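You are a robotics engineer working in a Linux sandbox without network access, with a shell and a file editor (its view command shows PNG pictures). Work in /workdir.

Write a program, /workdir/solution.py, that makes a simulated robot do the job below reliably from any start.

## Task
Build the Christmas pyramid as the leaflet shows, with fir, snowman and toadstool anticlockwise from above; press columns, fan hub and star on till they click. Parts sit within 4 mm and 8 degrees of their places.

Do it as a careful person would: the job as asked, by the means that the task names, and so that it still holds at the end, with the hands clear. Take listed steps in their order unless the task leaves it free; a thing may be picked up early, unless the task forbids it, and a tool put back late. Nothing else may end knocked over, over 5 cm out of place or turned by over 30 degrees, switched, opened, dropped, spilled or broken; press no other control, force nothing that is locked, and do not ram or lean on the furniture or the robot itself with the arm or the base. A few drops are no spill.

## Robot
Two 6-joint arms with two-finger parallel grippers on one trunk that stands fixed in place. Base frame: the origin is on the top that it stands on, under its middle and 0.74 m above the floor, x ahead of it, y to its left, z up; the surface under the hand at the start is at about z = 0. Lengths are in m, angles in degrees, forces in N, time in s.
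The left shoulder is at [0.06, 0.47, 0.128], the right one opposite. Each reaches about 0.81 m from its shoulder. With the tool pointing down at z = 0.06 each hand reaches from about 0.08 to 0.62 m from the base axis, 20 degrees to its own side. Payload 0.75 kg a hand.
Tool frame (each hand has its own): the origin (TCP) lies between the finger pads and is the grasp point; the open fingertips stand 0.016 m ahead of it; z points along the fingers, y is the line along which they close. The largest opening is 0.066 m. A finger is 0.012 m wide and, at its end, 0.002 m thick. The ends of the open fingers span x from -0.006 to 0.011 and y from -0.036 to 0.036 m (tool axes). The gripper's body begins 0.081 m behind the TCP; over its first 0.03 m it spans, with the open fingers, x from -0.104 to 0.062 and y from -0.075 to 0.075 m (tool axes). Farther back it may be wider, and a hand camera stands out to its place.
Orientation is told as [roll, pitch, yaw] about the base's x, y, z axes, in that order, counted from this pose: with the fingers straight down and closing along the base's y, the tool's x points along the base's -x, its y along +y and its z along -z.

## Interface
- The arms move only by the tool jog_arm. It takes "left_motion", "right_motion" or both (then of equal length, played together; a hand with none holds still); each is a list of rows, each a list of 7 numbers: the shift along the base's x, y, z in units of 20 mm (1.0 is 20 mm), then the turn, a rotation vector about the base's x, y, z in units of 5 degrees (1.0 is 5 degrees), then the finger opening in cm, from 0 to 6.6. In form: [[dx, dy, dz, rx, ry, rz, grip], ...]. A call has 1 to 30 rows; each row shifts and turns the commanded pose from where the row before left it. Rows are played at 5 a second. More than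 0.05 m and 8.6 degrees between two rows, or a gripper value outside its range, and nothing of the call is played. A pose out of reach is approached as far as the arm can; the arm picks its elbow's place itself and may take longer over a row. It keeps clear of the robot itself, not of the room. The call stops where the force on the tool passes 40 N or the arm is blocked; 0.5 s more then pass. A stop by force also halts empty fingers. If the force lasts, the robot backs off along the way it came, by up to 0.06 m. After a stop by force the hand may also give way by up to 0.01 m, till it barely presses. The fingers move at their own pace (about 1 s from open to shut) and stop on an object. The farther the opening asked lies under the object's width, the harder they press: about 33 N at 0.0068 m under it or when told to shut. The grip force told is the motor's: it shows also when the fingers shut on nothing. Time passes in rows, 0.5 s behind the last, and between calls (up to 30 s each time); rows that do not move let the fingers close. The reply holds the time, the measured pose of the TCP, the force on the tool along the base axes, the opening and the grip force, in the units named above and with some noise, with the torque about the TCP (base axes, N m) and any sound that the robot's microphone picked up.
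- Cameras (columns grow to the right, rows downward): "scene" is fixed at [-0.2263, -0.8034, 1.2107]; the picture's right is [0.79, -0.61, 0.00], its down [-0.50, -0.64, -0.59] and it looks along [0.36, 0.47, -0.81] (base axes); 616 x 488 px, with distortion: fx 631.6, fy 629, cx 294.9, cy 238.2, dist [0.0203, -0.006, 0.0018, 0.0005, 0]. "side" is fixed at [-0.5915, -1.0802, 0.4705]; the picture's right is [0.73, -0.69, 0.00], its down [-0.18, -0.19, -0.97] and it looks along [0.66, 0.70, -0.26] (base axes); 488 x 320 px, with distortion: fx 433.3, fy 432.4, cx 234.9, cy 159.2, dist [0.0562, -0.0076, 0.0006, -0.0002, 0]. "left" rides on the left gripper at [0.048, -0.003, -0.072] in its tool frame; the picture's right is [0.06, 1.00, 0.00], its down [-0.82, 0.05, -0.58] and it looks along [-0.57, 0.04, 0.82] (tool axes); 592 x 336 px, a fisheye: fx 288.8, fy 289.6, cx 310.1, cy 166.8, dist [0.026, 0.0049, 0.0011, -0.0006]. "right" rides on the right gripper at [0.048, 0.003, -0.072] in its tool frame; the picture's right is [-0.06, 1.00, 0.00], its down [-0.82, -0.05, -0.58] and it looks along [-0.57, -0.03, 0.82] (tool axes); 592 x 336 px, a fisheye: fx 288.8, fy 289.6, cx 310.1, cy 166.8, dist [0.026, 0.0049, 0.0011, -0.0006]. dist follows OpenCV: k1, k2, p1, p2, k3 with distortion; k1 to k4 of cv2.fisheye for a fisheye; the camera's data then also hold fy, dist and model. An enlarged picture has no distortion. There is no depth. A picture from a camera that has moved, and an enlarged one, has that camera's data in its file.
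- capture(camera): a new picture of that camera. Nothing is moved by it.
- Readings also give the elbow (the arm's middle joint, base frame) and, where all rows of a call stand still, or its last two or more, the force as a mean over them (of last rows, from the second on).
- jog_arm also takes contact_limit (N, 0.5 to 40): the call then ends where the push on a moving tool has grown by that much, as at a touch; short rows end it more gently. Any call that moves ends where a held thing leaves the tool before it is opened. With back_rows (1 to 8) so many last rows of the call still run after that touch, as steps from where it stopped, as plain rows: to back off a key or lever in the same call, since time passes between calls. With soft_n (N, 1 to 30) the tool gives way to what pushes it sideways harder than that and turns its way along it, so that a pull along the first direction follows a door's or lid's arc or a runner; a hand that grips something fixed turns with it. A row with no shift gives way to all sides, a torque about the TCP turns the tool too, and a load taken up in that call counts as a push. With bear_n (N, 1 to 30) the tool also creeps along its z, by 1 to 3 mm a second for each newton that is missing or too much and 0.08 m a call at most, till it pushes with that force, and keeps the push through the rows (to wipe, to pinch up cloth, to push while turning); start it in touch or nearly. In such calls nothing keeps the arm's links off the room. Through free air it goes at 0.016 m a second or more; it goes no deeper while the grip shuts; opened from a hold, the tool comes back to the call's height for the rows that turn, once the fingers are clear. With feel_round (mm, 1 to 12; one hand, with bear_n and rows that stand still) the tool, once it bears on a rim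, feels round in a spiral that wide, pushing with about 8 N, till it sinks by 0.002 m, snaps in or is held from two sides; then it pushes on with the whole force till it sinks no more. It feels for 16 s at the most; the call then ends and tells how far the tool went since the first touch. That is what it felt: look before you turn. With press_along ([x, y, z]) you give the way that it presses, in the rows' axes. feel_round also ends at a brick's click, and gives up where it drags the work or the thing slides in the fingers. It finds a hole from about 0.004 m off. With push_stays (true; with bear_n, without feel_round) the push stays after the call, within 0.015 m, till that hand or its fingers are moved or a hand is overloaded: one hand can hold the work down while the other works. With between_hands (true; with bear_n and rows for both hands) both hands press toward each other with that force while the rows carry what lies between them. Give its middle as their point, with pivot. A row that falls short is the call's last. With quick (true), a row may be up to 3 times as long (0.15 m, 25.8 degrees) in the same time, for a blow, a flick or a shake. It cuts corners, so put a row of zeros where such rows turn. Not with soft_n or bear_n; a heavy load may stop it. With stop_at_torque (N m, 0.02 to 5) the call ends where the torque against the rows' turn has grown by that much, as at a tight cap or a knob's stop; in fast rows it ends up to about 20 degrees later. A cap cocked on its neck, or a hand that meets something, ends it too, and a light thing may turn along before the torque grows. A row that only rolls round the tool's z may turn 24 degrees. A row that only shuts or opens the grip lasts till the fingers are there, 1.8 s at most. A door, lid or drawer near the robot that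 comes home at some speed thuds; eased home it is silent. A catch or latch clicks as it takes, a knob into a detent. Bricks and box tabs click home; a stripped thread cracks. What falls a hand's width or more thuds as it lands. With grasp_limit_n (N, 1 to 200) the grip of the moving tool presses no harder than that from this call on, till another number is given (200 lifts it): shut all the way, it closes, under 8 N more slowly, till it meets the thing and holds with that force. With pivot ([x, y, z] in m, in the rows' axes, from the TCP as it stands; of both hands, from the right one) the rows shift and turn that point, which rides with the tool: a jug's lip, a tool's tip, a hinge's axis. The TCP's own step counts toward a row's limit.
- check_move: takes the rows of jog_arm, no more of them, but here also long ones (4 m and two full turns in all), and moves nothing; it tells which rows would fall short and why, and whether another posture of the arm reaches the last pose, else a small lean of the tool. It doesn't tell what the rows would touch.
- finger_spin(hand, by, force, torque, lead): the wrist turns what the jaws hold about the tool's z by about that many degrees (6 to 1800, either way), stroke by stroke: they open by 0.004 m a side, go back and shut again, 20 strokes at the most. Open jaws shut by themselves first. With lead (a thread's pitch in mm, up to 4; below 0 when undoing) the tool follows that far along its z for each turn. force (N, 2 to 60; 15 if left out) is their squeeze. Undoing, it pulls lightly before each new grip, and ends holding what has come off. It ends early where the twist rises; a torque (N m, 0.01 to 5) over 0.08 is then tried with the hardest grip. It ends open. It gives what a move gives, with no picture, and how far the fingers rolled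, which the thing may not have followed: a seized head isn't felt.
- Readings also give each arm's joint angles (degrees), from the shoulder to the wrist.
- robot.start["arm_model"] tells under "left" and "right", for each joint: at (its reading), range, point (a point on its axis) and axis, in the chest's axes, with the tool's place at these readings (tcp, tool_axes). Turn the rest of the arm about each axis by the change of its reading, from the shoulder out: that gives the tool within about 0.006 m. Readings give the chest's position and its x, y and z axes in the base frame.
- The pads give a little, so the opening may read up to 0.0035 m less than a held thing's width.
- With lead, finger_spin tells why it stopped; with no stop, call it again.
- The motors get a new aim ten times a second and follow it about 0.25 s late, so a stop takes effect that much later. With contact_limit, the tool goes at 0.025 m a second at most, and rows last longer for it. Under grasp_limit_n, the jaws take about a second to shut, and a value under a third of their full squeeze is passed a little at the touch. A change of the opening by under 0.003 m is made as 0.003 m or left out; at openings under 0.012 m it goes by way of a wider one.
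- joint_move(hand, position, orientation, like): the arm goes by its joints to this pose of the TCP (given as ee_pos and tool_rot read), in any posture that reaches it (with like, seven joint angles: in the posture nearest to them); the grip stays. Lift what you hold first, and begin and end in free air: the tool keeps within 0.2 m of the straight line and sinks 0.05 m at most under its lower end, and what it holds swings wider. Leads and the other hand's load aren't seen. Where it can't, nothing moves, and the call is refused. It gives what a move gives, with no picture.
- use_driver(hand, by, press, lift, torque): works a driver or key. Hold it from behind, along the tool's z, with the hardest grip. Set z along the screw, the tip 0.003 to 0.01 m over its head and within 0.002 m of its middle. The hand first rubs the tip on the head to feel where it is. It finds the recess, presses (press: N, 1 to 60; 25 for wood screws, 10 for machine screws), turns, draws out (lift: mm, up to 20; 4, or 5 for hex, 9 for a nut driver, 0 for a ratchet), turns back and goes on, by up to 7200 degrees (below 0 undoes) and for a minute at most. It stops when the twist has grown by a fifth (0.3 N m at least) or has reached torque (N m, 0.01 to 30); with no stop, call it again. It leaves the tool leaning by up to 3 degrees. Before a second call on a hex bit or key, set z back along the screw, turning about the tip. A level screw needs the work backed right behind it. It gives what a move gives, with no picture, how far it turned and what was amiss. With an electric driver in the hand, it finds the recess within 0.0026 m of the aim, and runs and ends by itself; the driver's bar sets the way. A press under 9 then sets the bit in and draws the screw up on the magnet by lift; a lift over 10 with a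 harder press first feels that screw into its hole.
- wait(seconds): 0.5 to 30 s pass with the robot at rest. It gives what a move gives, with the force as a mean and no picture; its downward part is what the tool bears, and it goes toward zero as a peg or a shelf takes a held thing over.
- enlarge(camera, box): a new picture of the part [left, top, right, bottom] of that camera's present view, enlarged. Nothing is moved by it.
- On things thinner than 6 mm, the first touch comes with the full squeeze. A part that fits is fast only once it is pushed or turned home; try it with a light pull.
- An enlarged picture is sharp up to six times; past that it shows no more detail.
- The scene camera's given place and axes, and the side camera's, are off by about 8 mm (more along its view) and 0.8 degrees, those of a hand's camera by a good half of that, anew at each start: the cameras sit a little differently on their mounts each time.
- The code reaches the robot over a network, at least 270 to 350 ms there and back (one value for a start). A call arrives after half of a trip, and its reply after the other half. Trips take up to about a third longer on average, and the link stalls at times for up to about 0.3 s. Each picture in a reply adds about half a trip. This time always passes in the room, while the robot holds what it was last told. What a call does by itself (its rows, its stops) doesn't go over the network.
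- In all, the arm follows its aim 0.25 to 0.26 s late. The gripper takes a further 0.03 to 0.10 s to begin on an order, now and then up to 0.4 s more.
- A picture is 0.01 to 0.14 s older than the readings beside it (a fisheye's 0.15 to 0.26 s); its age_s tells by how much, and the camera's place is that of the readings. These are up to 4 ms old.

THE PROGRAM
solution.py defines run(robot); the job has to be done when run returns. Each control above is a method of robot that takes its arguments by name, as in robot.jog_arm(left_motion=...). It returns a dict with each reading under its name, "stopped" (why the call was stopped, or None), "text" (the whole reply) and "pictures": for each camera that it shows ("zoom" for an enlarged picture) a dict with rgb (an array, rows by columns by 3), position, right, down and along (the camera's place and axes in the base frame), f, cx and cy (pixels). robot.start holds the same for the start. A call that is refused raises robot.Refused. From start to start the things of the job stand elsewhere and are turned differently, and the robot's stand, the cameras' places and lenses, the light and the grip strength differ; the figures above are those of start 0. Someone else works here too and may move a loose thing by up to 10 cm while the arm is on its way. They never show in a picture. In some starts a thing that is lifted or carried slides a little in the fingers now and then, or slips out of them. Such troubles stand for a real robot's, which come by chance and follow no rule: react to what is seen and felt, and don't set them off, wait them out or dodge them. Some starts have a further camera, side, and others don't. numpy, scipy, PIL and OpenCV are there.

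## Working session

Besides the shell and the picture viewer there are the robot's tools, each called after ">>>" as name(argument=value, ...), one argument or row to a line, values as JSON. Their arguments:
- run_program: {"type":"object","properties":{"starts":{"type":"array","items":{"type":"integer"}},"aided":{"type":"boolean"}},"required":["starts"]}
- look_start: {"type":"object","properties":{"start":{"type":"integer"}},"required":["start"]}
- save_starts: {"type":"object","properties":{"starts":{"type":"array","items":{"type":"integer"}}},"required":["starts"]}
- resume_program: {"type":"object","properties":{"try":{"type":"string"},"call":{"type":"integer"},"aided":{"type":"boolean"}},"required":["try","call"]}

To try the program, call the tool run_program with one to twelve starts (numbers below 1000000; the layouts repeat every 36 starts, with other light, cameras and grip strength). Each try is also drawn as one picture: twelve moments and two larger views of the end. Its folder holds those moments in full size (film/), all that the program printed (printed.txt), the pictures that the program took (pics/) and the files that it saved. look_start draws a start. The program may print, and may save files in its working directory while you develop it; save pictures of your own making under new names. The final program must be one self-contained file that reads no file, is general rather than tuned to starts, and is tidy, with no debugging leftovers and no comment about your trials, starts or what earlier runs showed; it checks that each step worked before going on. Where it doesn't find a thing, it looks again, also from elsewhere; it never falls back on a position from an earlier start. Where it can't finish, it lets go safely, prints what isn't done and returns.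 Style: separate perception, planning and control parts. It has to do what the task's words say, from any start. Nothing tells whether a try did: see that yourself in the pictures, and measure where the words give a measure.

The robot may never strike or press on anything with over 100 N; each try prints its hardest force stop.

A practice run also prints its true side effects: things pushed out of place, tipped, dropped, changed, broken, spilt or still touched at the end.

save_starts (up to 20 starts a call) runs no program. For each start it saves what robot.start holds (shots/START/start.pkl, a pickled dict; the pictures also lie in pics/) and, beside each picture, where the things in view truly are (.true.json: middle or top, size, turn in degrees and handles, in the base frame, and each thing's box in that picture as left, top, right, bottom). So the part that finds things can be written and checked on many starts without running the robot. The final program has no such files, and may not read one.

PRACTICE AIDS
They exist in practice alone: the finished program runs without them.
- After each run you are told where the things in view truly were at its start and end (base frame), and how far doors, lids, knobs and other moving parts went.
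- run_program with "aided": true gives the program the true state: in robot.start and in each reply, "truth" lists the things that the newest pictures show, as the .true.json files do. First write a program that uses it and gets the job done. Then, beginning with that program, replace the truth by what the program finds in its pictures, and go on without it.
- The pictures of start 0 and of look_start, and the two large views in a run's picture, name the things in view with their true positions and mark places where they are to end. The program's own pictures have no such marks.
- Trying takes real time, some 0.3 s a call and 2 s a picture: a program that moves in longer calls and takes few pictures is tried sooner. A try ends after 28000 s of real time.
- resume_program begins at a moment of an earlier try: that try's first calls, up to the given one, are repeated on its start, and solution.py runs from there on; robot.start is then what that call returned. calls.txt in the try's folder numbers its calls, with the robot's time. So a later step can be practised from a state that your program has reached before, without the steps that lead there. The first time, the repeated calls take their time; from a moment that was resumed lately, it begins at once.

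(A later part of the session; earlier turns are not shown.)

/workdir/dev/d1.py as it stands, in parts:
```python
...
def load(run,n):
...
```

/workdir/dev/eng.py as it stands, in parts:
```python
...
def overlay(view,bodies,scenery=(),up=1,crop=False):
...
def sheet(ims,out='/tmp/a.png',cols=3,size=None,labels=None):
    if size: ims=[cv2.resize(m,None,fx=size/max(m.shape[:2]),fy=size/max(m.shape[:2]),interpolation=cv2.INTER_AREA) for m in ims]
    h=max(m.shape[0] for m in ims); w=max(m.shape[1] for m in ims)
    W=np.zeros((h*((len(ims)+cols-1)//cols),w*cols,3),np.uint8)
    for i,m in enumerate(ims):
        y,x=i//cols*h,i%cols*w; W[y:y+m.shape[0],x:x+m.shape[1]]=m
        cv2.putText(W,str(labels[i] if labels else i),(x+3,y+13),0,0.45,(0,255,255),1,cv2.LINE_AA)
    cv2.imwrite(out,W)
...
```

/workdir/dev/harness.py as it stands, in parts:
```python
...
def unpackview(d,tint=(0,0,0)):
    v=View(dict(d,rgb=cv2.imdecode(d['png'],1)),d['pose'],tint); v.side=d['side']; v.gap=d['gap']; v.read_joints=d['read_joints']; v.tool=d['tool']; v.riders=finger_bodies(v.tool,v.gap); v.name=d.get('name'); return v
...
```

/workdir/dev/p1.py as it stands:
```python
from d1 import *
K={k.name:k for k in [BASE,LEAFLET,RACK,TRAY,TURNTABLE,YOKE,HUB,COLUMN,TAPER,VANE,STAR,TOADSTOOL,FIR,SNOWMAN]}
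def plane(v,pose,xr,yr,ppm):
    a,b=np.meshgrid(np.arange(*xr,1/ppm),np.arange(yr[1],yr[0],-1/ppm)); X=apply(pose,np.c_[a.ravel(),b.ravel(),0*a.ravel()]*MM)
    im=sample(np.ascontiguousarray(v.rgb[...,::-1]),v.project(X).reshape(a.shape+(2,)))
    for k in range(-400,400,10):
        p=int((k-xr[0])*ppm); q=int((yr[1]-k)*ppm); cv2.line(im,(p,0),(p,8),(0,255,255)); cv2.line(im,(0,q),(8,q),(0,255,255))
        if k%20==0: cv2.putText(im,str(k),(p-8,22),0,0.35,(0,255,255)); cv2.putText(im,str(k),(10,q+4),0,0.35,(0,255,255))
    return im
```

```bash
cd /workdir/runs && cat ../dev/v.py; for n in 1 5 7 17; do echo "--- $n"; grep -B7 "!! the toadstool\|!! the fir is not" 028_start$n/trace.txt | grep -v checkpoint | cut -c1-150; done
```

```text
from p1 import *
# python v.py run_folder n n n ... : overlays of traced views
d=glob.glob(f'/workdir/runs/{sys.argv[1]}*')[0]; ims=[];lab=[]
for n in sys.argv[2:]:
    p,k,pose,text=pickle.load(open(f'{d}/v{int(n):03d}.pkl','rb')); v=unpackview(p); ims.append(overlay(v,[(K[k].meshes,pose)])); lab.append(n+' '+text[:34])
sheet(ims,cols=min(len(ims),3 if len(ims)!=4 else 2),size=592 if len(ims)<3 else 440,labels=lab)
--- 1
  362 occupant turntable q0.85 n346 [-0.1  0.8 -0.2  0.8 -0.3 -0.6] [6]
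  362 == toadstool r tilt60v pt[0.0, 0.0, 27.0] c3.8 e67  at [ 409.2 -432.     0.6]
  368 see toadstool q0.56 n187 [-4.   3.2  0.7 -0.1  0.  -8.9] [7]
  373 land [ 1.8 -0.8 -0.9] j[ 0.   0.1 -0.3 -0.1 -0.3  0.1]
  378 land [-0.9  1.3  1.2] j[ 0.2 -0.1  0.   0.   0.3  0.1]
  378 see toadstool q0.41 n496 [ 1.5 -1.3  0.3 -0.2 -0.2 -7.4] [8]
  378 !! the toadstool is not where it was | 'time_s: 378.1\nleft_ee_pos: [0.309, 0.4687, 0.3101]\nleft_tool_rot: [-2.3, -10.6, 2.2]\nleft_ft_force: [
--
  774 gap 26.5 of 28.0 force 33.2
  777 gap 26.5 of 28.0 force 33.4
  785 gap 26.5 of 28.0 force 32.8
  785 see toadstool q0.57 n249 [ 0.2 -0.4 -0.3  0.3  0.2  0.4] [63]
  795 == toadstool l tilt20v pt[0.0, 0.0, 27.0] c0.1 e113  at [221.1 -98.8   0. ]
  804 see toadstool q0.00 n191 [ 0.2  0.8 -0.  -0.   0.   0. ] [64]
  804 !! the toadstool is not where it was | 'time_s: 804.5\nleft_ee_pos: [0.2263, -0.0801, 0.0989]\nleft_tool_rot: [-2.3, -21.6, -86.3]\nleft_ft_forc
--- 5
  280 land [ 0.4  0.2 -0.9] j[ 0.1  0.   0.  -0.1 -0.2  0.2]
  280 see toadstool q0.47 n480 [-0.1 -0.2 -0.   0.1 -0.2 -0.6] [8]
  280 pad miss [-1.  -0.2  0.2]
  282 gap 26.2 of 28.0 force 32.4
  285 gap 26.2 of 28.0 force 32.9
  301 gap 26.2 of 28.0 force 33.1
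  301 see toadstool q0.29 n54 [-0.7 -0.   0.1 -0.5 -0.2 -0.4] [9]
  301 !! the toadstool is not where it was | 'time_s: 300.9\nleft_ee_pos: [0.316, 0.4655, 0.3113]\nleft_tool_rot: [-1.6, -12.4, 2.7]\nleft_ft_force: [
--
  423 land [-0.5  1.2  0.4] j[ 0.2 -0.2  0.   0.  -0.1  0.3]
  423 see toadstool q0.54 n479 [-0.1  0.2 -0.   0.2 -0.1 -0.4] [26]
  423 pad miss [-0.1  0.7  1.1]
  424 gap 26.2 of 28.0 force 33.4
  427 gap 26.2 of 28.0 force 32.9
  443 gap 26.2 of 28.0 force 33.4
  443 see toadstool q0.22 n54 [-0.2 -0.4  0.5 -0.  -0.3 -0.2] [27]
  443 !! the toadstool is not where it was | 'time_s: 442.6\nleft_ee_pos: [0.3151, 0.4638, 0.3088]\nleft_tool_rot: [-1.8, -12.4, 3.0]\nleft_ft_force: 
--- 7
  281 land [ 0.9  0.6 -0.3] j[-0.  -0.  -0.1 -0.1 -0.1 -0.3]
  281 see toadstool q0.47 n479 [ 0.1 -0.4 -0.2  0.3 -0.1 -2.3] [8]
  281 pad miss [-0.7 -0.7  1. ]
  283 gap 26.4 of 28.0 force 27.1
  286 gap 26.4 of 28.0 force 27.1
  301 gap 26.4 of 28.0 force 26.7
  301 see toadstool q0.30 n99 [ 0.3  0.3  0.4  1.  -0.8 -0.1] [9]
  301 !! the toadstool is not where it was | 'time_s: 300.9\nleft_ee_pos: [0.3111, 0.4722, 0.3073]\nleft_tool_rot: [1.6, -10.2, -2.5]\nleft_ft_force: 
--- 17
  293 land [0.8 0.4 1.1] j[-0.1 -0.2 -0.  -0.1 -0.  -0.1]
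  293 see toadstool q0.47 n548 [ 0.1  1.1  0.5  0.2 -0.4  1.6] [8]
  293 pad miss [ 0.8 -1.  -0.2]
  295 gap 26.4 of 28.0 force 32.9
  298 gap 26.4 of 28.0 force 32.9
  314 gap 26.4 of 28.0 force 32.8
  314 see toadstool q0.22 n100 [ 1.3  1.7  0.4  0.8 -0.2  1.1] [9]
  314 !! the toadstool is not where it was | 'time_s: 313.5\nleft_ee_pos: [0.3054, 0.4758, 0.306]\nleft_tool_rot: [1.8, -8.9, 2.8]\nleft_ft_force: [0.
--
  614 confirm turntable q0.90 n454 [-0.3  0.7 -0.3  0.   0.  -0.9] [43]
  614 occupant snowman q0.85 n229 [-0.5  0.6  0.4  0.2 -0.   2.6] [44]
  614 == fir r tilt20v pt[0.0, 0.0, 27.0] c0.1 e81  at [ 149.5 -280.    -0. ]
  632 see fir q0.91 n176 [-6.7  5.3 -1.5 -0.4 -0.4  2.6] [45]
  636 land [0.4 0.2 1.1] j[ 0.  -0.5  0.1 -0.1 -0.2  0. ]
  636 see fir q0.34 n471 [-0.  -0.1 -0.1 -0.  -0.1 -0.1] [46]
  636 !! the fir is not where it was | 'time_s: 636.3\nleft_ee_pos: [0.3042, 0.4757, 0.306]\nleft_tool_rot: [1.9, -9.1, 2.8]\nleft_ft_force: [-0.5, 0.
```

```bash
cd /workdir/dev && cat > v.py <<'E'
from p1 import *
# python v.py 028 start:n start:n ... : overlays of traced views
ims=[];lab=[]
for a in sys.argv[2:]:
    s,n=a.split(':'); d=f'/workdir/runs/{sys.argv[1]}_start{s}'
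    p,k,pose,text=pickle.load(open(f'{d}/v{int(n):03d}.pkl','rb')); v=unpackview(p); ims.append(overlay(v,[(K[k].meshes,pose)])); lab.append(a+' '+text[:34])
sheet(ims,cols=min(len(ims),3 if len(ims)!=4 else 2),size=592 if len(ims)<3 else 440,labels=lab)
E
python3 v.py 028 1:8 1:64 5:8 5:9 7:9 17:46; sed -n 1,17p eng.py
```

```text
import glob,os,pickle,time,sys,json
for _f in sorted(glob.glob('/workdir/src/*.py')):
    exec(compile(open(_f).read(),_f,'exec'),globals())
np.set_printoptions(precision=3,suppress=True,linewidth=170)
def overlay(view,bodies,scenery=(),up=1,crop=False):
    im=np.ascontiguousarray(view.rgb[...,::-1]); im=cv2.resize(im,None,fx=up,fy=up,interpolation=cv2.INTER_CUBIC)
    allp=[]
    for i,(m,p) in enumerate(bodies):
        if p is None: continue
        o=Outline(view,m,p,list(scenery)+[b for j,b in enumerate(bodies) if j!=i and b[1] is not None],most=700)
        for u,pl in zip(o.pixels,o.plain):
            cv2.circle(im,tuple(np.rint(((u+.5)*up-.5)*8).astype(int)),6,(0,255,0) if pl else (255,0,255),-1,cv2.LINE_AA,3)
        allp.append(o.pixels)
    if crop and allp and len(np.vstack(allp)):
        a=np.vstack(allp)*up; c=(a.min(0)+a.max(0))/2; w=max(np.ptp(a,axis=0).max()*0.62,40)
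        M=np.array([[crop/2/w,0,-(c[0]-w)*crop/2/w],[0,crop/2/w,-(c[1]-w)*crop/2/w]]); im=cv2.warpAffine(im,M,(crop,crop),flags=cv2.INTER_LINEAR)
    return im
```

View /tmp/a.png

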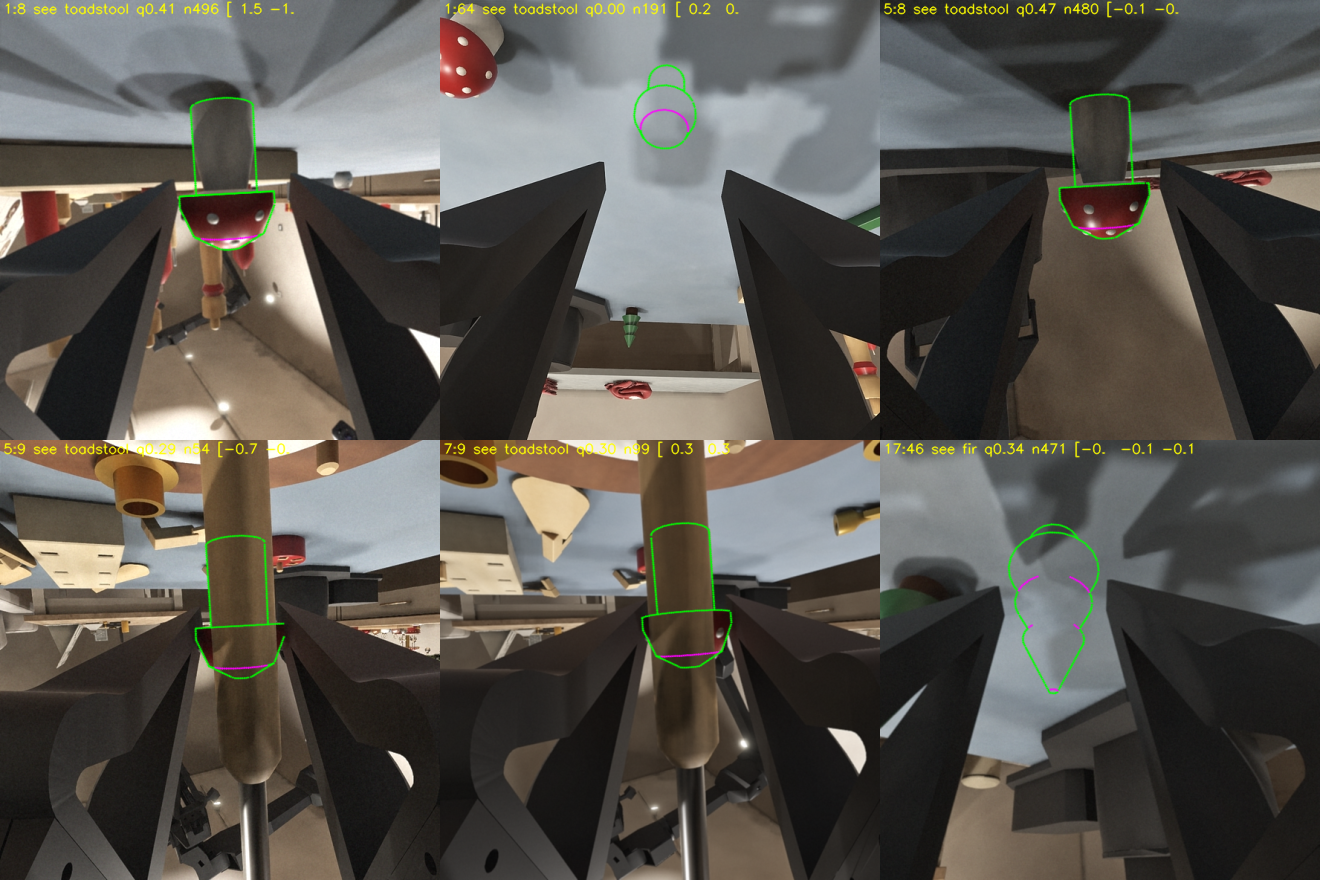

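```bash
cd /workdir/runs && show(){ echo "--- $1 $2"; grep -B$3 "!! $2" 028_start$1/trace.txt | grep -v checkpoint | cut -c1-135; }; show 1 "the snowman" 7; grep "== toadstool" -A16 028_start1/trace.txt | sed -n '18,30p' | cut -c1-130;  show 2 "the fir sits" 12; show 2 "the left arm" 8; show 3 "the toadstool" 14;  show 3 "the vane is not" 7
```

```text
--- 1 the snowman
  465 == snowman r tilt40v pt[0.0, 0.0, 48.0] c1.1 e65  at [ 107.2 -195.5    0.1]
  486 see snowman q0.79 n292 [-4.1 -2.9 -1.6  0.  -0.2  0.6] [23]
  491 land [-0.4  1.6  1.3] j[ 0.2 -0.2 -0.2 -0.1 -0.1  0.3]
  496 land [ 0.3 -0.3 -0.4] j[-0.1  0.2 -0.1  0.1  0.2 -0.1]
  496 see snowman q0.77 n734 [ 0.2  0.2 -0.1  0.2 -0.4  1. ] [24]
  496 pad miss [-0.2 -0.5 -0.2]
  498 gap 20.3 of 13.8 force 32.6
  498 !! the snowman is not between the fingers | 'time_s: 497.7\nleft_ee_pos: [0.3088, 0.4666, 0.3102]\nleft_tool_rot: [-2.2, -10.6, 2
--
  590 == snowman r tilt40^ pt[0.0, 0.0, 48.0] c2.0 e66  at [ 107.6 -196.8   -1.6]
  601 see snowman q0.87 n228 [-1.3  0.1 -0.1 -0.   0.1  0.2] [39]
  606 land [ 1.5 -0.  -0.2] j[-0.4  0.   0.   0.1 -0.1 -0. ]
  606 see snowman q0.88 n526 [-0.2 -0.5 -0.8  0.2 -0.   0.3] [40]
  606 pad miss [0.7 0.9 1.5]
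  608 gap 20.3 of 13.8 force 32.9
  608 !! the snowman is not between the fingers | 'time_s: 607.7\nleft_ee_pos: [0.3087, 0.4675, 0.3096]\nleft_tool_rot: [-2.2, -10.5, 2
--
  757 == toadstool r tilt10v pt[0.0, 0.0, 27.0] c0.3 e112 stop at [ 405.6 -432.9    2.6]
  768 see toadstool q0.79 n174 [ 3.5  1.1 -2.2  0.1 -0.   6.2] [61]
  772 land [ 1.4 -0.8  0.9] j[-0.2  0.1 -0.3  0.2  0.2 -0.3]
  772 see toadstool q0.76 n440 [ 1.   0.3 -2.1  0.1  0.2 -0.2] [62]
  772 pad miss [0.4 1.  2.9]
  774 gap 26.5 of 28.0 force 33.2
  777 gap 26.5 of 28.0 force 33.4
  785 gap 26.5 of 28.0 force 32.8
  785 see toadstool q0.57 n249 [ 0.2 -0.4 -0.3  0.3  0.2  0.4] [63]
  795 checkpoint 296 real 1308 cpu 78
  795 == toadstool l tilt20v pt[0.0, 0.0, 27.0] c0.1 e113  at [221.1 -98.8   0. ]
  804 see toadstool q0.00 n191 [ 0.2  0.8 -0.  -0.   0.   0. ] [64]
--- 2 the fir sits
  252 == fir r tilt30^ pt[0.0, 0.0, 27.0] c6.1 e43  at [ 116.5 -334.1   -0.1]
  261 see fir q0.89 n215 [-0.7  0.7 -0.7 -0.  -0.   0.3] [7]
  265 land [0.7 0.5 0.1] j[ 0.1  0.2 -0.2 -0.2  0.1  0. ]
  265 see fir q0.88 n558 [-0.  -0.6 -1.5  0.1 -0.1  0.3] [8]
  265 pad miss [0.3 0.3 2. ]
  267 gap 20.7 of 21.8 force 33.4
  270 gap 20.6 of 21.8 force 33.1
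  277 gap 20.4 of 21.8 force 32.6
  277 see fir q0.80 n291 [ 1.4  0.8 -0.4  0.  -2.5  0.3] [9]
  277 spin turntable q0.01 n107 -> [(-48, 0.93), (-54, 0.93)]
  277 whole q0.82 n343 [-1.   1.  -1.6  0.1 -0.1  1.1]
  277 confirm turntable q0.86 n438 [ 0.2 -0.4 -0.6  0.  -0.1 -3.3] [10]
  277 !! the fir sits badly in the fingers | 'time_s: 276.9\nleft_ee_pos: [0.3086, 0.4632, 0.3085]\nleft_tool_rot: [-3.6, -10.0, -2.9]\
--- 2 the left arm
  694 == star l tilt90^ pt[0.0, 0.0, 22.0] c7.3 e117 stop at [297.6 179.2  10.8]
  700 see star q0.65 n349 [ 0.  -0.1 -2.   6.2 -5.4  0.8] [56]
  705 land [ 0.9 -1.3  1.4] j[ 0.  -0.  -0.3 -0.1  0.2 -0. ]
  710 land [-0.9  1.9 -1. ] j[ 0.1 -0.1  0.4 -0.1 -0.1  0.4]
  714 land [ 0.5 -0.6  0.5] j[-0.  -0.  -0.   0.1 -0.1 -0.1]
  714 see star q0.51 n782 [-0.  -0.  -0.6  1.3 -1.2  0.1] [57]
  714 pad miss [-0.9 -0.2  1.1]
  717 gap 20.7 of 22.2 force 32.8
  718 !! the left arm was stopped: stopped in row 3 (left hand): the held thing left the tool; the commanded pose is now the measured o
--- 3 the toadstool
  386 whole q0.77 n324 [ 0.4  0.5 -0.8  0.   0.   0.1]
  386 confirm turntable q0.82 n312 [ 0.4 -0.5 -0.8  0.  -0.  -0.6] [23]
  391 land [-0.3 -0.3  1. ] j[ 0.  -0.3  0.4 -0.1 -0.2 -0.2]
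  393 sink to 5.5: at 10.8 off [1.8 0.9] F[0.9, 1.3, 1.8] 
  395  bear: at 10.4 F[0.7, 1.5, 6.0] 
  397 gap 26.2 of 28.0 force 32.8
  397 see toadstool q0.63 n271 [-0.1 -0.3  0.1 -0.6  0.2 -0.1] [24]
  397 whole q0.79 n318 [ 0.3  0.3 -0.8  0.   0.  -0.1]
  397 confirm turntable q0.78 n305 [ 0.4 -0.5 -0.8 -0.   0.  -0.4] [25]
  402 land [-0.3  0.9  1.1] j[-0.  -0.1 -0.1  0.2 -0.1 -0.4]
  405 land [-0.6 -1.2  0. ] j[ 0.1 -0.2  0.3 -0.1  0.1  0.2]
  409 land [-0.4  0.8  0.3] j[ 0.  -0.1  0.1 -0.  -0.2  0.2]
  411 sink to 5.5: at 10.4 off [0.7 3.2] F[2.0, 9.8, 2.4] 
  413  bear: at 10.5 F[-1.8, -0.1, 4.5] 
  416 !! the toadstool does not go into its place | 'time_s: 415.7\nleft_ee_pos: [0.3087, 0.4653, 0.3072]\nleft_tool_rot: [-1.2, -10.5,
--- 3 the vane is not
  665 == vane l tilt35v pt[42.0, 0.0, 6.0] c3.3 e145 stop at [229.1 378.   15.3]
  674 see vane q0.98 n413 [ 1.5  0.2  1.5 -0.1 -0.5 -0.1] [57]
  679 land [ 1.4 -1.   1.1] j[ 0.2 -0.  -0.2 -0.5  0.1  0.6]
  684 land [0.1 0.6 0.1] j[-0.1  0.  -0.   0.4  0.1 -0.5]
  684 see vane q0.91 n879 [ 0.2 -0.1 -0.7 -0.1  0.1  0. ] [58]
  684 pad miss [ 0.5 -0.4  0.9]
  686 gap 8.7 of 32.1 force 32.7
  686 !! the vane is not between the fingers | 'time_s: 685.8\nleft_ee_pos: [0.253, 0.4158, 0.0228]\nleft_tool_rot: [-5.5, -0.1, 54.2]\
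```

```bash
cd /workdir/runs && python3 - <<'E'
import re,glob
for n in (0,1,2,3,4,5,6,7,10,17):
    L=open(f'028_start{n}/trace.txt').read().split('\n'); cur=None; out=[]
    for l in L:
        m=re.match(r'\s*(\d+) == (.*)',l)
        if m: cur=[m[1],m[2].split(' at ')[0].replace('.0,',',').replace('.0]',']').replace(' ','_'),[]]; out.append(cur)
        elif cur:
            g=re.search(r'gap ([\d.]+) of ([\d.]+)',l); s=re.search(r'see \w+ q([\d.]+) n\d+ \[(.*?)\] \[(\d+)',l)
            if g: cur[2].append('g'+g[1])
            if s: cur[2].append(f'q{s[1][2:]}[{s[3]}]')
            if '!!' in l: cur[2].append('!!'+l.split('!! ')[1][:28]); cur=None
    for t,d,e in out:
        if d.startswith('star') or (d.startswith('vane') and 'stop' in d): print(n,t,d,' '.join(e))
E
```

```text
0 1414 vane_l_tilt20v_pt[10,_0,_8]_c3.7_e102_stop q77[112] q68[113] g8.9 g8.9 g8.9 q84[114]
0 1495 vane_l_tilt40^_pt[13,_-2,_10]_c10.1_e123_stop q86[121] q61[122] g36.1 g36.0 g36.0 q79[123]
1 1079 vane_l_tilt35v_pt[42,_0,_6]_c3.8_e88_stop q83[99] q81[100] g32.0 g32.0 g31.6 q86[101]
1 1117 star_r_tilt70^_pt[0,_0,_22]_c9.4_e103_stop q78[102] q61[103] g21.1 g21.1 g21.1 q69[104]
2 572 vane_l_tilt19v_pt[15,_0,_6]_c4.2_e66_stop q96[47] q88[48] g8.8 g8.8 g8.8 q68[49]
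2 615 vane_l_tilt35v_pt[42,_0,_6]_c2.7_e142_stop q92[50] q84[51] g28.1 g28.1 g28.1 q70[52]
2 656 vane_l_tilt60v_pt[13,_-2,_10]_c6.3_e108_stop q67[53] q61[54] g36.0 g36.0 g36.0 q84[55]
2 694 star_l_tilt90^_pt[0,_0,_22]_c7.3_e117_stop q65[56] q51[57] g20.7 !!the left arm was stopped: st
2 811 star_l_tilt90v_pt[0,_0,_22]_c7.6_e117_stop q84[63] q63[64] g20.7 g20.7 g20.7 q75[65]
2 1592 star_l_tilt90v_pt[0,_0,_22]_c8.1_e117_stop q65[125] q58[126] g20.7 g20.7 g20.7 q69[127] !!no hub can be brought to its
3 665 vane_l_tilt35v_pt[42,_0,_6]_c3.3_e145_stop q98[57] q91[58] g8.7 !!the vane is not between the 
3 771 star_l_tilt80^_pt[0,_0,_22]_c6.8_e128_stop q67[64] q57[65] g20.4 g20.4 g20.4 q69[66]
4 423 star_l_tilt80v_pt[0,_0,_22]_c8.1_e112_stop q67[27] !!the star has been moved | 't
4 519 star_r_tilt110v_pt[0,_0,_7]_c11.1_e116_stop q68[33] q64[34] g16.8 g16.8 g16.8 q80[35]
5 809 vane_l_tilt41^_pt[15,_0,_6]_c3.8_e137_stop q89[66] q81[67] g14.6 g14.6 g8.9 q28[68]
5 843 vane_l_tilt22v_pt[15,_0,_6]_c3.3_e129_stop q72[69] q66[70] g8.7 g8.7 g8.7 q36[71]
5 880 star_r_tilt80^_pt[0,_0,_22]_c6.7_e115_stop q83[72] q75[73] g20.7 g20.7 g20.7 q61[74]
6 406 vane_l_tilt10^_pt[10,_0,_8]_c2.9_e68_stop q74[25] q69[26] g8.9 g8.9 g8.9 q75[27]
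6 450 vane_l_tilt70v_pt[13,_-2,_10]_c4.8_e78_stop q74[28] q52[29] g36.0 g36.0 g36.0 q87[30]
6 490 vane_r_tilt20v_pt[10,_0,_8]_c1.7_e115_stop q71[31] q67[32] g8.9 g8.9 g8.9 q81[33]
6 1142 vane_l_tilt50v_pt[13,_-2,_10]_c4.2_e63_stop q81[108] q65[109] q49[110] !!the fingers do not get round
6 1265 star_l_tilt90^_pt[0,_0,_22]_c7.6_e128_stop q53[119] q42[120] g20.8 g20.8 g20.8 q59[121]
6 1394 vane_l_tilt20v_pt[10,_0,_8]_c1.9_e116_stop q71[131] q64[132] g8.9 g8.9 g8.9 q78[133]
7 599 vane_l_tilt22v_pt[15,_0,_6]_c3.4_e128_stop q75[43] q64[44] g8.8 g8.8 g8.8 q52[45]
7 634 star_l_tilt100^_pt[0,_0,_7]_c12.6_e125_stop q67[46] q61[47] g16.8 g16.8 g16.8 q70[48]
10 422 vane_r_tilt20v_pt[10,_0,_8]_c1.2_e109_stop q65[25] q64[26] g8.9 g8.9 g8.9 q74[27]
10 460 vane_l_tilt35v_pt[42,_0,_6]_c3.5_e128_stop q84[28] q76[29] g31.3 g31.3 g31.3 q89[30]
10 493 star_l_tilt90v_pt[0,_0,_22]_c8.6_e137_stop q63[31] q52[32] g20.7 g20.7 g20.7 q72[33]
10 1328 star_l_tilt90^_pt[0,_0,_22]_c8.6_e136_stop q76[116] q74[117] g20.6 g20.6 g20.6 q63[118]
17 890 vane_l_tilt41^_pt[15,_0,_6]_c4.0_e120_stop q76[79] q67[80] g14.7 g14.7 g14.7 q79[81]
```

```bash
cd /workdir/dev && python3 v.py 028 2:57 2:65 6:120 5:68 5:71 6:110
```

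```text
(no output)
```

View /tmp/a.png

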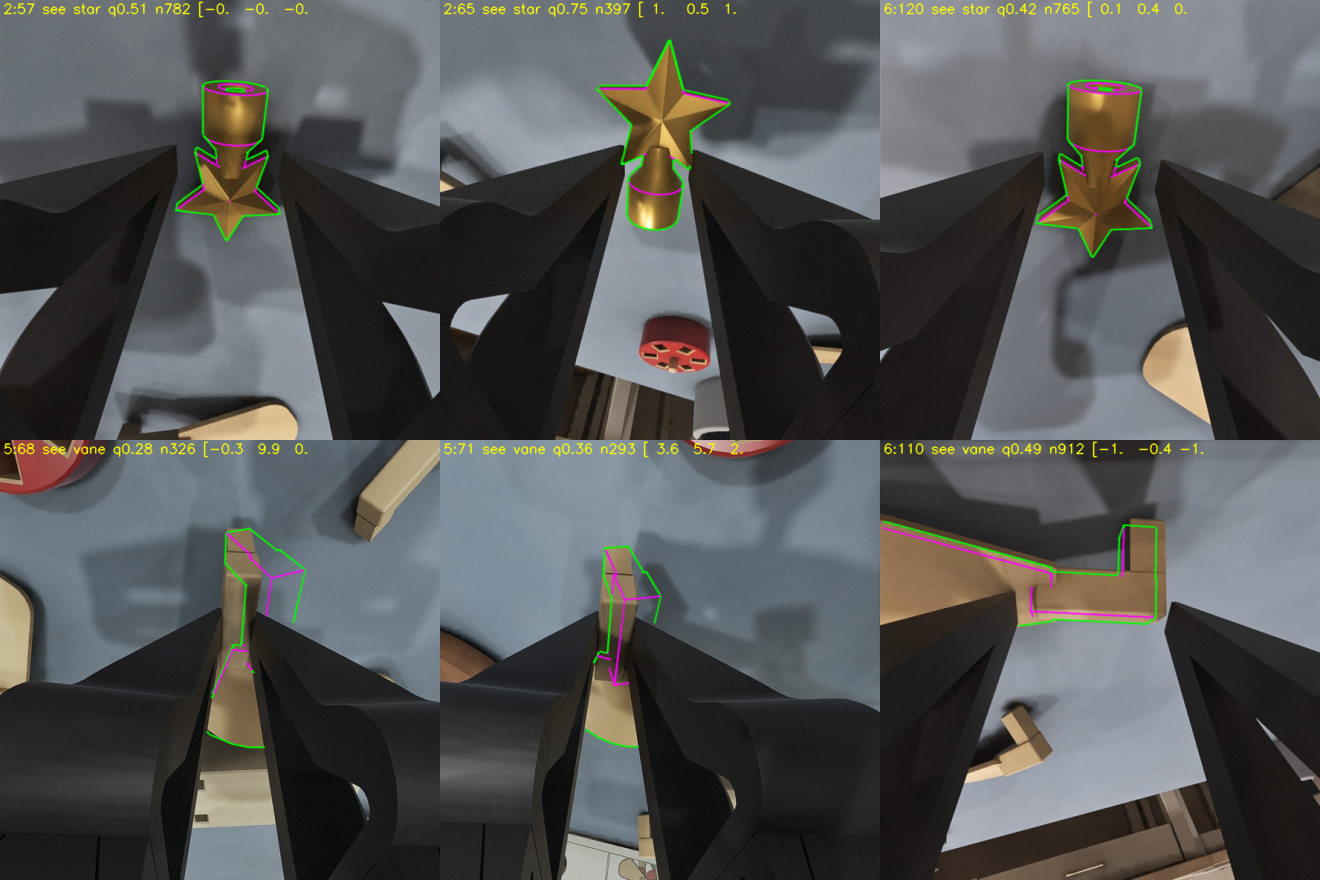

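```bash
cd /workdir/runs && sed -n '/== hub/,$p' 028_start4/trace.txt | grep -v "checkpoint\|land\|gap \|whole q" | cut -c1-128 | head -90
```

```text
  962 == hub l tilt20v pt[0.0, 0.0, 12.0] c0.9 e65  at [262.2 262.6   0.1]
  973 see hub q0.66 n580 [-0.6 -0.5 -0.  -0.1 -0.   0.1] [83]
  978 see hub q0.70 n1137 [-0.4 -0.1 -0.5 -0.1 -0.1 -0. ] [84]
  978 pad miss [-0.8 -0.7  1.3]
  991 see hub q0.80 n565 [ 1.  -0.6 -0.   0.3  0.   0. ] [85]
  991 confirm turntable q0.92 n99 [-0.1 -0.8  0.   0.  -0.   0.3] [86]
 1005 sink to 10.5: at 9.9 off [-1.1  1.6] F[-4.8, 5.3, -3.2] 
 1007 sink to 4.5: at 5.4 off [ 0.9 -0. ] F[5.0, -6.4, 1.8] 
 1009 sink to -1.0: at 0.9 off [ 0.9 -1.4] F[3.1, -4.3, 2.1] 
 1011  press 12: at 0.5 off [ 1.  -1.7] F[2.4, -4.3, 11.4] 
 1013  press 18: at 0.4 off [ 0.9 -1.5] F[0.5, -0.7, 14.3] 
 1015  press 23: at 0.4 off [ 0.7 -1. ] F[1.0, -0.7, 17.4] 
 1017  press 28: at -0.7 off [ 0.4 -0.7] F[1.5, -3.6, 22.4] ['heard: snap']
 1024 confirm turntable q0.90 n214 [ 0.4 -1.1  0.1 -0.  -0.  -0. ] [87]
 1024 occupant hub q0.68 n318 [-0.6  1.1 -0.1 -0.3 -0.3 -0.6] [88]
 1024 == vane l tilt10v pt[10.0, 0.0, 8.0] c1.7 e57  at [273.9 351.8  15.6]
 1036 see vane q0.70 n310 [-0.3  0.8  0.  -0.3 -0.3  0.5] [89]
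 1040 see vane q0.70 n721 [-1.6 -0.7 -1.2 -1.7  1.7 -0.3] [90]
 1040 pad miss [-1.7  0.   3.2]
 1045 see vane q0.66 n704 [ 0.1 -0.2  0.1  0.1 -0.1  0. ] [91]
 1045 pad miss [-0.4 -0.4  1.4]
 1061 see vane q0.84 n378 [ 0.2  0.2  0.3  0.7  2.1 -0.7] [92]
 1061 spin hub q0.00 n0 -> [(6, 0.0), (0, 0.0)]
 1061 confirm hub q0.69 n199 [-0.1  0.3  0.1  0.  -0.   0.3] [93]
 1072 sink to 11.5: at 11.7 off [-0.5  1.1] F[-3.7, 6.1, -5.1] 
 1075 sink to 5.5: at 6.5 off [ 0.3 -0.1] F[0.6, -0.1, -0.3] 
 1077 sink to -1.0: at 0.5 off [-0.1 -1.2] F[5.2, -6.7, 5.8] 
 1088 confirm hub q0.63 n341 [-0.2  1.   0.1 -0.   0.   0.5] [94]
 1088 occupant vane q0.91 n302 [-0.1  0.   0.5 -0.6 -2.2  0.9] [95]
 1088 == vane l tilt30v pt[10.0, 0.0, 8.0] c2.8 e59  at [290.4 459.2  14.7]
 1097 see vane q0.76 n271 [ 1.1  2.7  0.8 -0.1  0.1  0.4] [96]
 1102 see vane q0.80 n622 [ 0.1  0.4 -0.2 -0.1 -0.2 -0. ] [97]
 1102 pad miss [0.5 1.  1.2]
 1117 see vane q0.75 n333 [ 0.6 -0.7  0.6 -0.1 -1.1 -0. ] [98]
 1117 confirm hub q0.74 n160 [ 0.6  0.2 -0.4  0.  -0.   0.3] [99]
 1124 sink to 11.5: at 11.9 off [-0.6  1.1] F[-5.8, 3.6, -2.0] 
 1126 sink to 5.5: at 5.6 off [ 0.9 -0.1] F[6.8, -7.2, 2.3] 
 1129 sink to -1.0: at 0.0 off [ 0.2 -0.8] F[0.0, -0.2, -1.0] 
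 1139 confirm hub q0.66 n244 [-0.   0.5  0.  -0.  -0.  -0.2] [100]
 1139 occupant vane q0.91 n255 [ 0.1  0.6  1.3 -2.4  0.4  0. ] [101]
 1139 == vane l tilt30v pt[15.0, 0.0, 7.0] c3.1 e65  at [346.1 199.4  13.7]
 1145 see vane q0.71 n330 [ 0.3 -1.1  1.  -0.  -0.7  0.1] [102]
 1149 see vane q0.66 n718 [ 0.  -0.6 -0.5 -0.2 -0.1  0.2] [103]
 1149 pad miss [-0.3 -0.6  1.5]
 1160 see vane q0.70 n231 [ 1.  -0.3  0.7  0.2 -0.4 -0.2] [104]
 1160 spin hub q0.00 n0 -> [(6, 0.47), (0, 0.0)]
 1160 confirm hub q0.79 n343 [ 0.1 -0.1 -0.1  0.   0.  -0.6] [105]
 1174 sink to 11.5: at 13.5 off [-0.8 -0.3] F[-1.8, 2.4, -1.7] 
 1177 sink to 5.5: at 5.6 off [0.3 1.3] F[-4.0, 6.5, -4.5] 
 1179 sink to -1.0: at 0.9 off [ 0.1 -0.9] F[3.4, -4.9, 1.3] 
 1189 confirm hub q0.74 n388 [-0.1  0.1  0.1  0.   0.   0.3] [106]
 1189 occupant vane q0.81 n253 [-0.1 -0.3  0.6  1.2  0.7 -0.3] [107]
 1189 == vane l tilt30^ pt[10.0, 0.0, 8.0] c4.3 e59  at [438.8 389.7  27.7]
 1194 see vane q0.88 n286 [-2.7  0.   1.3 -0.1 -0.2 -0.1] [108]
 1199 see vane q0.86 n845 [-0.1  0.1 -0.7  0.4 -0.1 -0.2] [109]
 1199 pad miss [ 0.6 -0.3  1.4]
 1214 see vane q0.55 n196 [-0.4 -1.  -1.2  0.  -0.2 -2.6] [110]
 1214 spin hub q0.17 n142 -> [(6, 0.09), (0, 0.17)]
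 1214 whole failed [111]
 1214 !! the pyramid is not where it was | 'time_s: 1213.5\nleft_ee_pos: [0.3417, 0.0118, 0.2282]\nleft_tool_rot: [0.8, 29.9, -1
 1292 base anew q0.72 0.72 [-1.1 -0.1 -0.4  0.2 -0.7  0.2]
 1296 spin hub q0.25 n201 -> [(6, 0.24), (0, 0.25)]
 1296 confirm hub q0.35 n378 [-0.7  1.8  0.5 -0.   0.   0.2] [112]
 1303 spin hub q0.30 n176 -> [(6, 0.08), (0, 0.3)]
 1303 confirm hub q0.13 n427 [ 0.4  1.  -0.1 -0.   0.   0.8] [113]
 1303 occupant vane q0.40 n745 [-0.   2.7  1.1 -4.1 -2.1 -2. ] [114]
 1303 occupant vane q0.03 n644 [-0.1  0.1 -2.3 -0.6  0.9  1.2] [115]
 1303 occupant vane q0.02 n786 [ 0.2 -0.  -1.3 -1.5  0.2  1.1] [116]
 1303 occupant vane q0.40 n762 [ 0.5  0.8  1.4 -0.1  1.  -0.6] [117]
 1303 occupant vane q0.02 n597 [ 0.2  0.3  0.4 -0.7  0.3  0.5] [118]
 1303 occupant vane q0.28 n466 [ 0.4  0.6  2.5 -2.5  5.8 -1.8] [119]
 1303 stock [('rack', 0.84), ('vane', 0.69), ('vane', 0.63), ('star', 0.58)] missing ['tray', 'vane']
 1387 base anew q0.84 0.84 [ 0.6 -1.3 -0.2 -0.  -0.5 -1. ]
 1387 stock [('rack', 0.8), ('vane', 0.86), ('vane', 0.78), ('star', 0.54)] missing ['tray', 'vane']
 1473 base anew q0.64 0.64 [-2.2 -0.3 -0.   0.  -0.7  0. ]
 1473 stock [('rack', 0.8), ('vane', 0.87), ('vane', 0.74), ('star', 0.53)] missing ['tray', 'vane']
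 1509 !! there is no spot to put the vane down | 'time_s: 1449.0\nleft_ee_pos: [0.3087, 0.4701, 0.3074]\nleft_tool_rot: [-0.1, -
```

View /workdir/runs/028_start4/film.png

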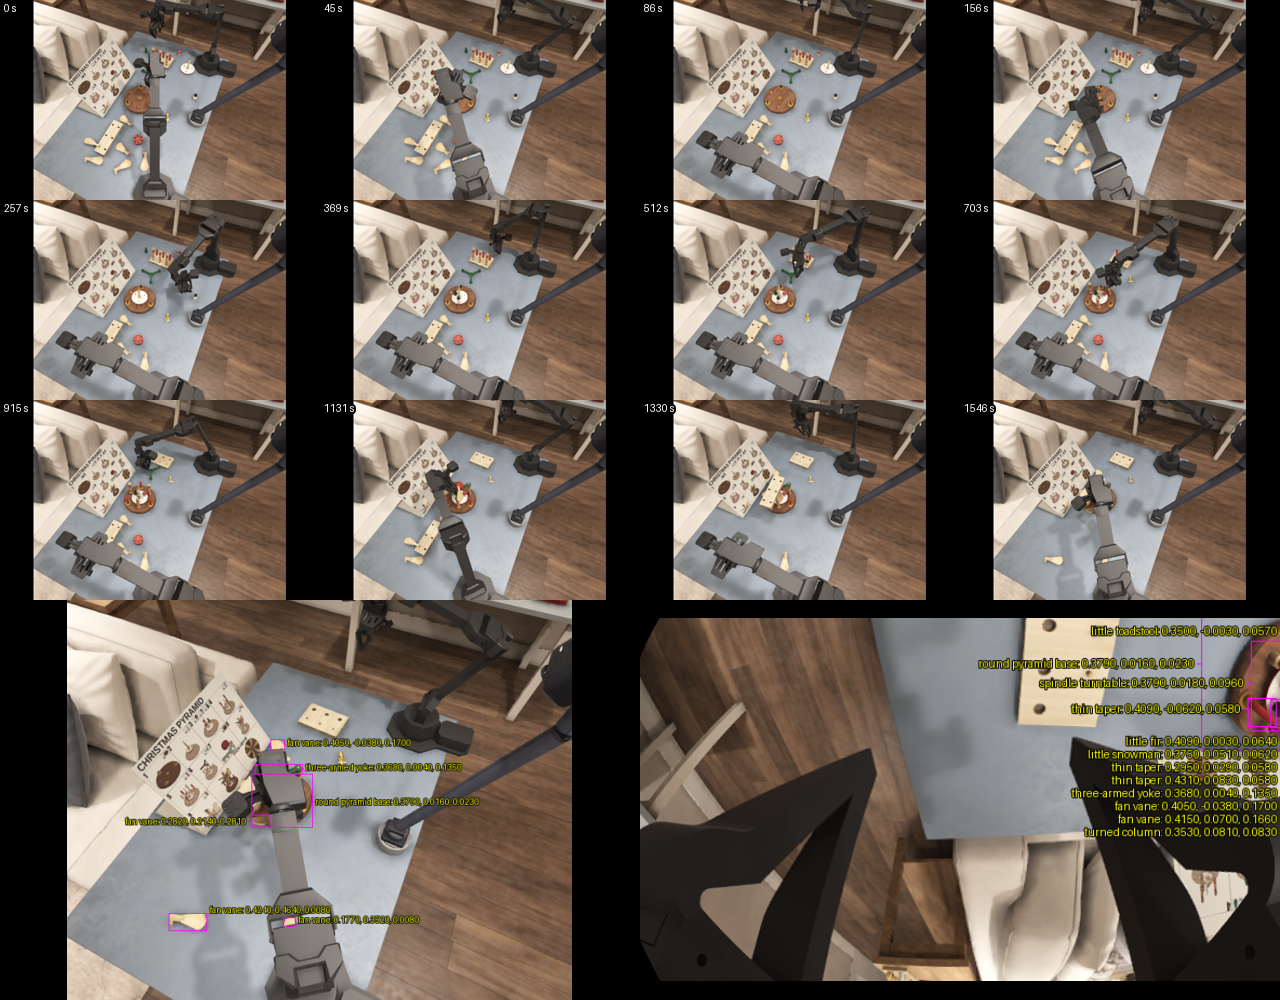

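```bash
cd /workdir; ls; wc -l src/*.py dev/*.py; ls runs | tail -30
```

```text
dev
pics
runs
shots
solution.py
src
start0
tools
    15 src/00_head.py
    94 src/10_maths.py
    97 src/20_mesh.py
   202 src/30_shapes.py
    62 src/35_paints.py
   254 src/40_vision.py
   192 src/45_detect.py
    98 src/50_chain.py
   215 src/55_space.py
    89 src/58_calibration.py
   191 src/60_grips.py
   177 src/70_arm.py
   216 src/75_bench.py
   219 src/80_handling.py
   336 src/90_job.py
    90 dev/base0.py
    21 dev/c1.py
    31 dev/c2.py
     9 dev/c3.py
    21 dev/c4.py
    21 dev/c5.py
    22 dev/d1.py
     8 dev/d2.py
    15 dev/d3.py
     6 dev/d4.py
    31 dev/e1.py
    72 dev/e2.py
    22 dev/e3.py
     4 dev/ed.py
    36 dev/eng.py
    58 dev/ex.py
    29 dev/f_base.py
    22 dev/f_base2.py
    42 dev/f_finger.py
    29 dev/f_finger2.py
    30 dev/f_lathes.py
    52 dev/f_rest.py
    13 dev/f_vane.py
    39 dev/g1.py
     4 dev/g2.py
     4 dev/g3.py
    11 dev/gmm.py
   103 dev/harness.py
     6 dev/k1.py
    15 dev/k2.py
    22 dev/k3.py
     6 dev/k4.py
    14 dev/k5.py
    17 dev/k6.py
     6 dev/k7.py
    29 dev/k8.py
    33 dev/k9.py
     9 dev/p1.py
    16 dev/q1.py
     6 dev/q10.py
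     8 dev/q11.py
     5 dev/q12.py
    30 dev/q2.py
    31 dev/q3.py
    24 dev/q4.py
    20 dev/q5.py
    18 dev/q6.py
     8 dev/q7.py
    13 dev/q8.py
     7 dev/q9.py
    32 dev/s0.py
    17 dev/s1.py
    32 dev/shapefit.py
    10 dev/t1.py
    18 dev/t2.py
     5 dev/t3.py
     7 dev/v.py
  3766 total
018_start0
018_start1
018_start2
018_start3
018_start4
018_start5
019_start0
019_start1
019_start10
019_start3
019_start5
019_start7
020_start0
021_start0
022_start0
023_start0
024_start0
025_start0
026_start0
027_start0
028_start0
028_start1
028_start10
028_start17
028_start2
028_start3
028_start4
028_start5
028_start6
028_start7
```

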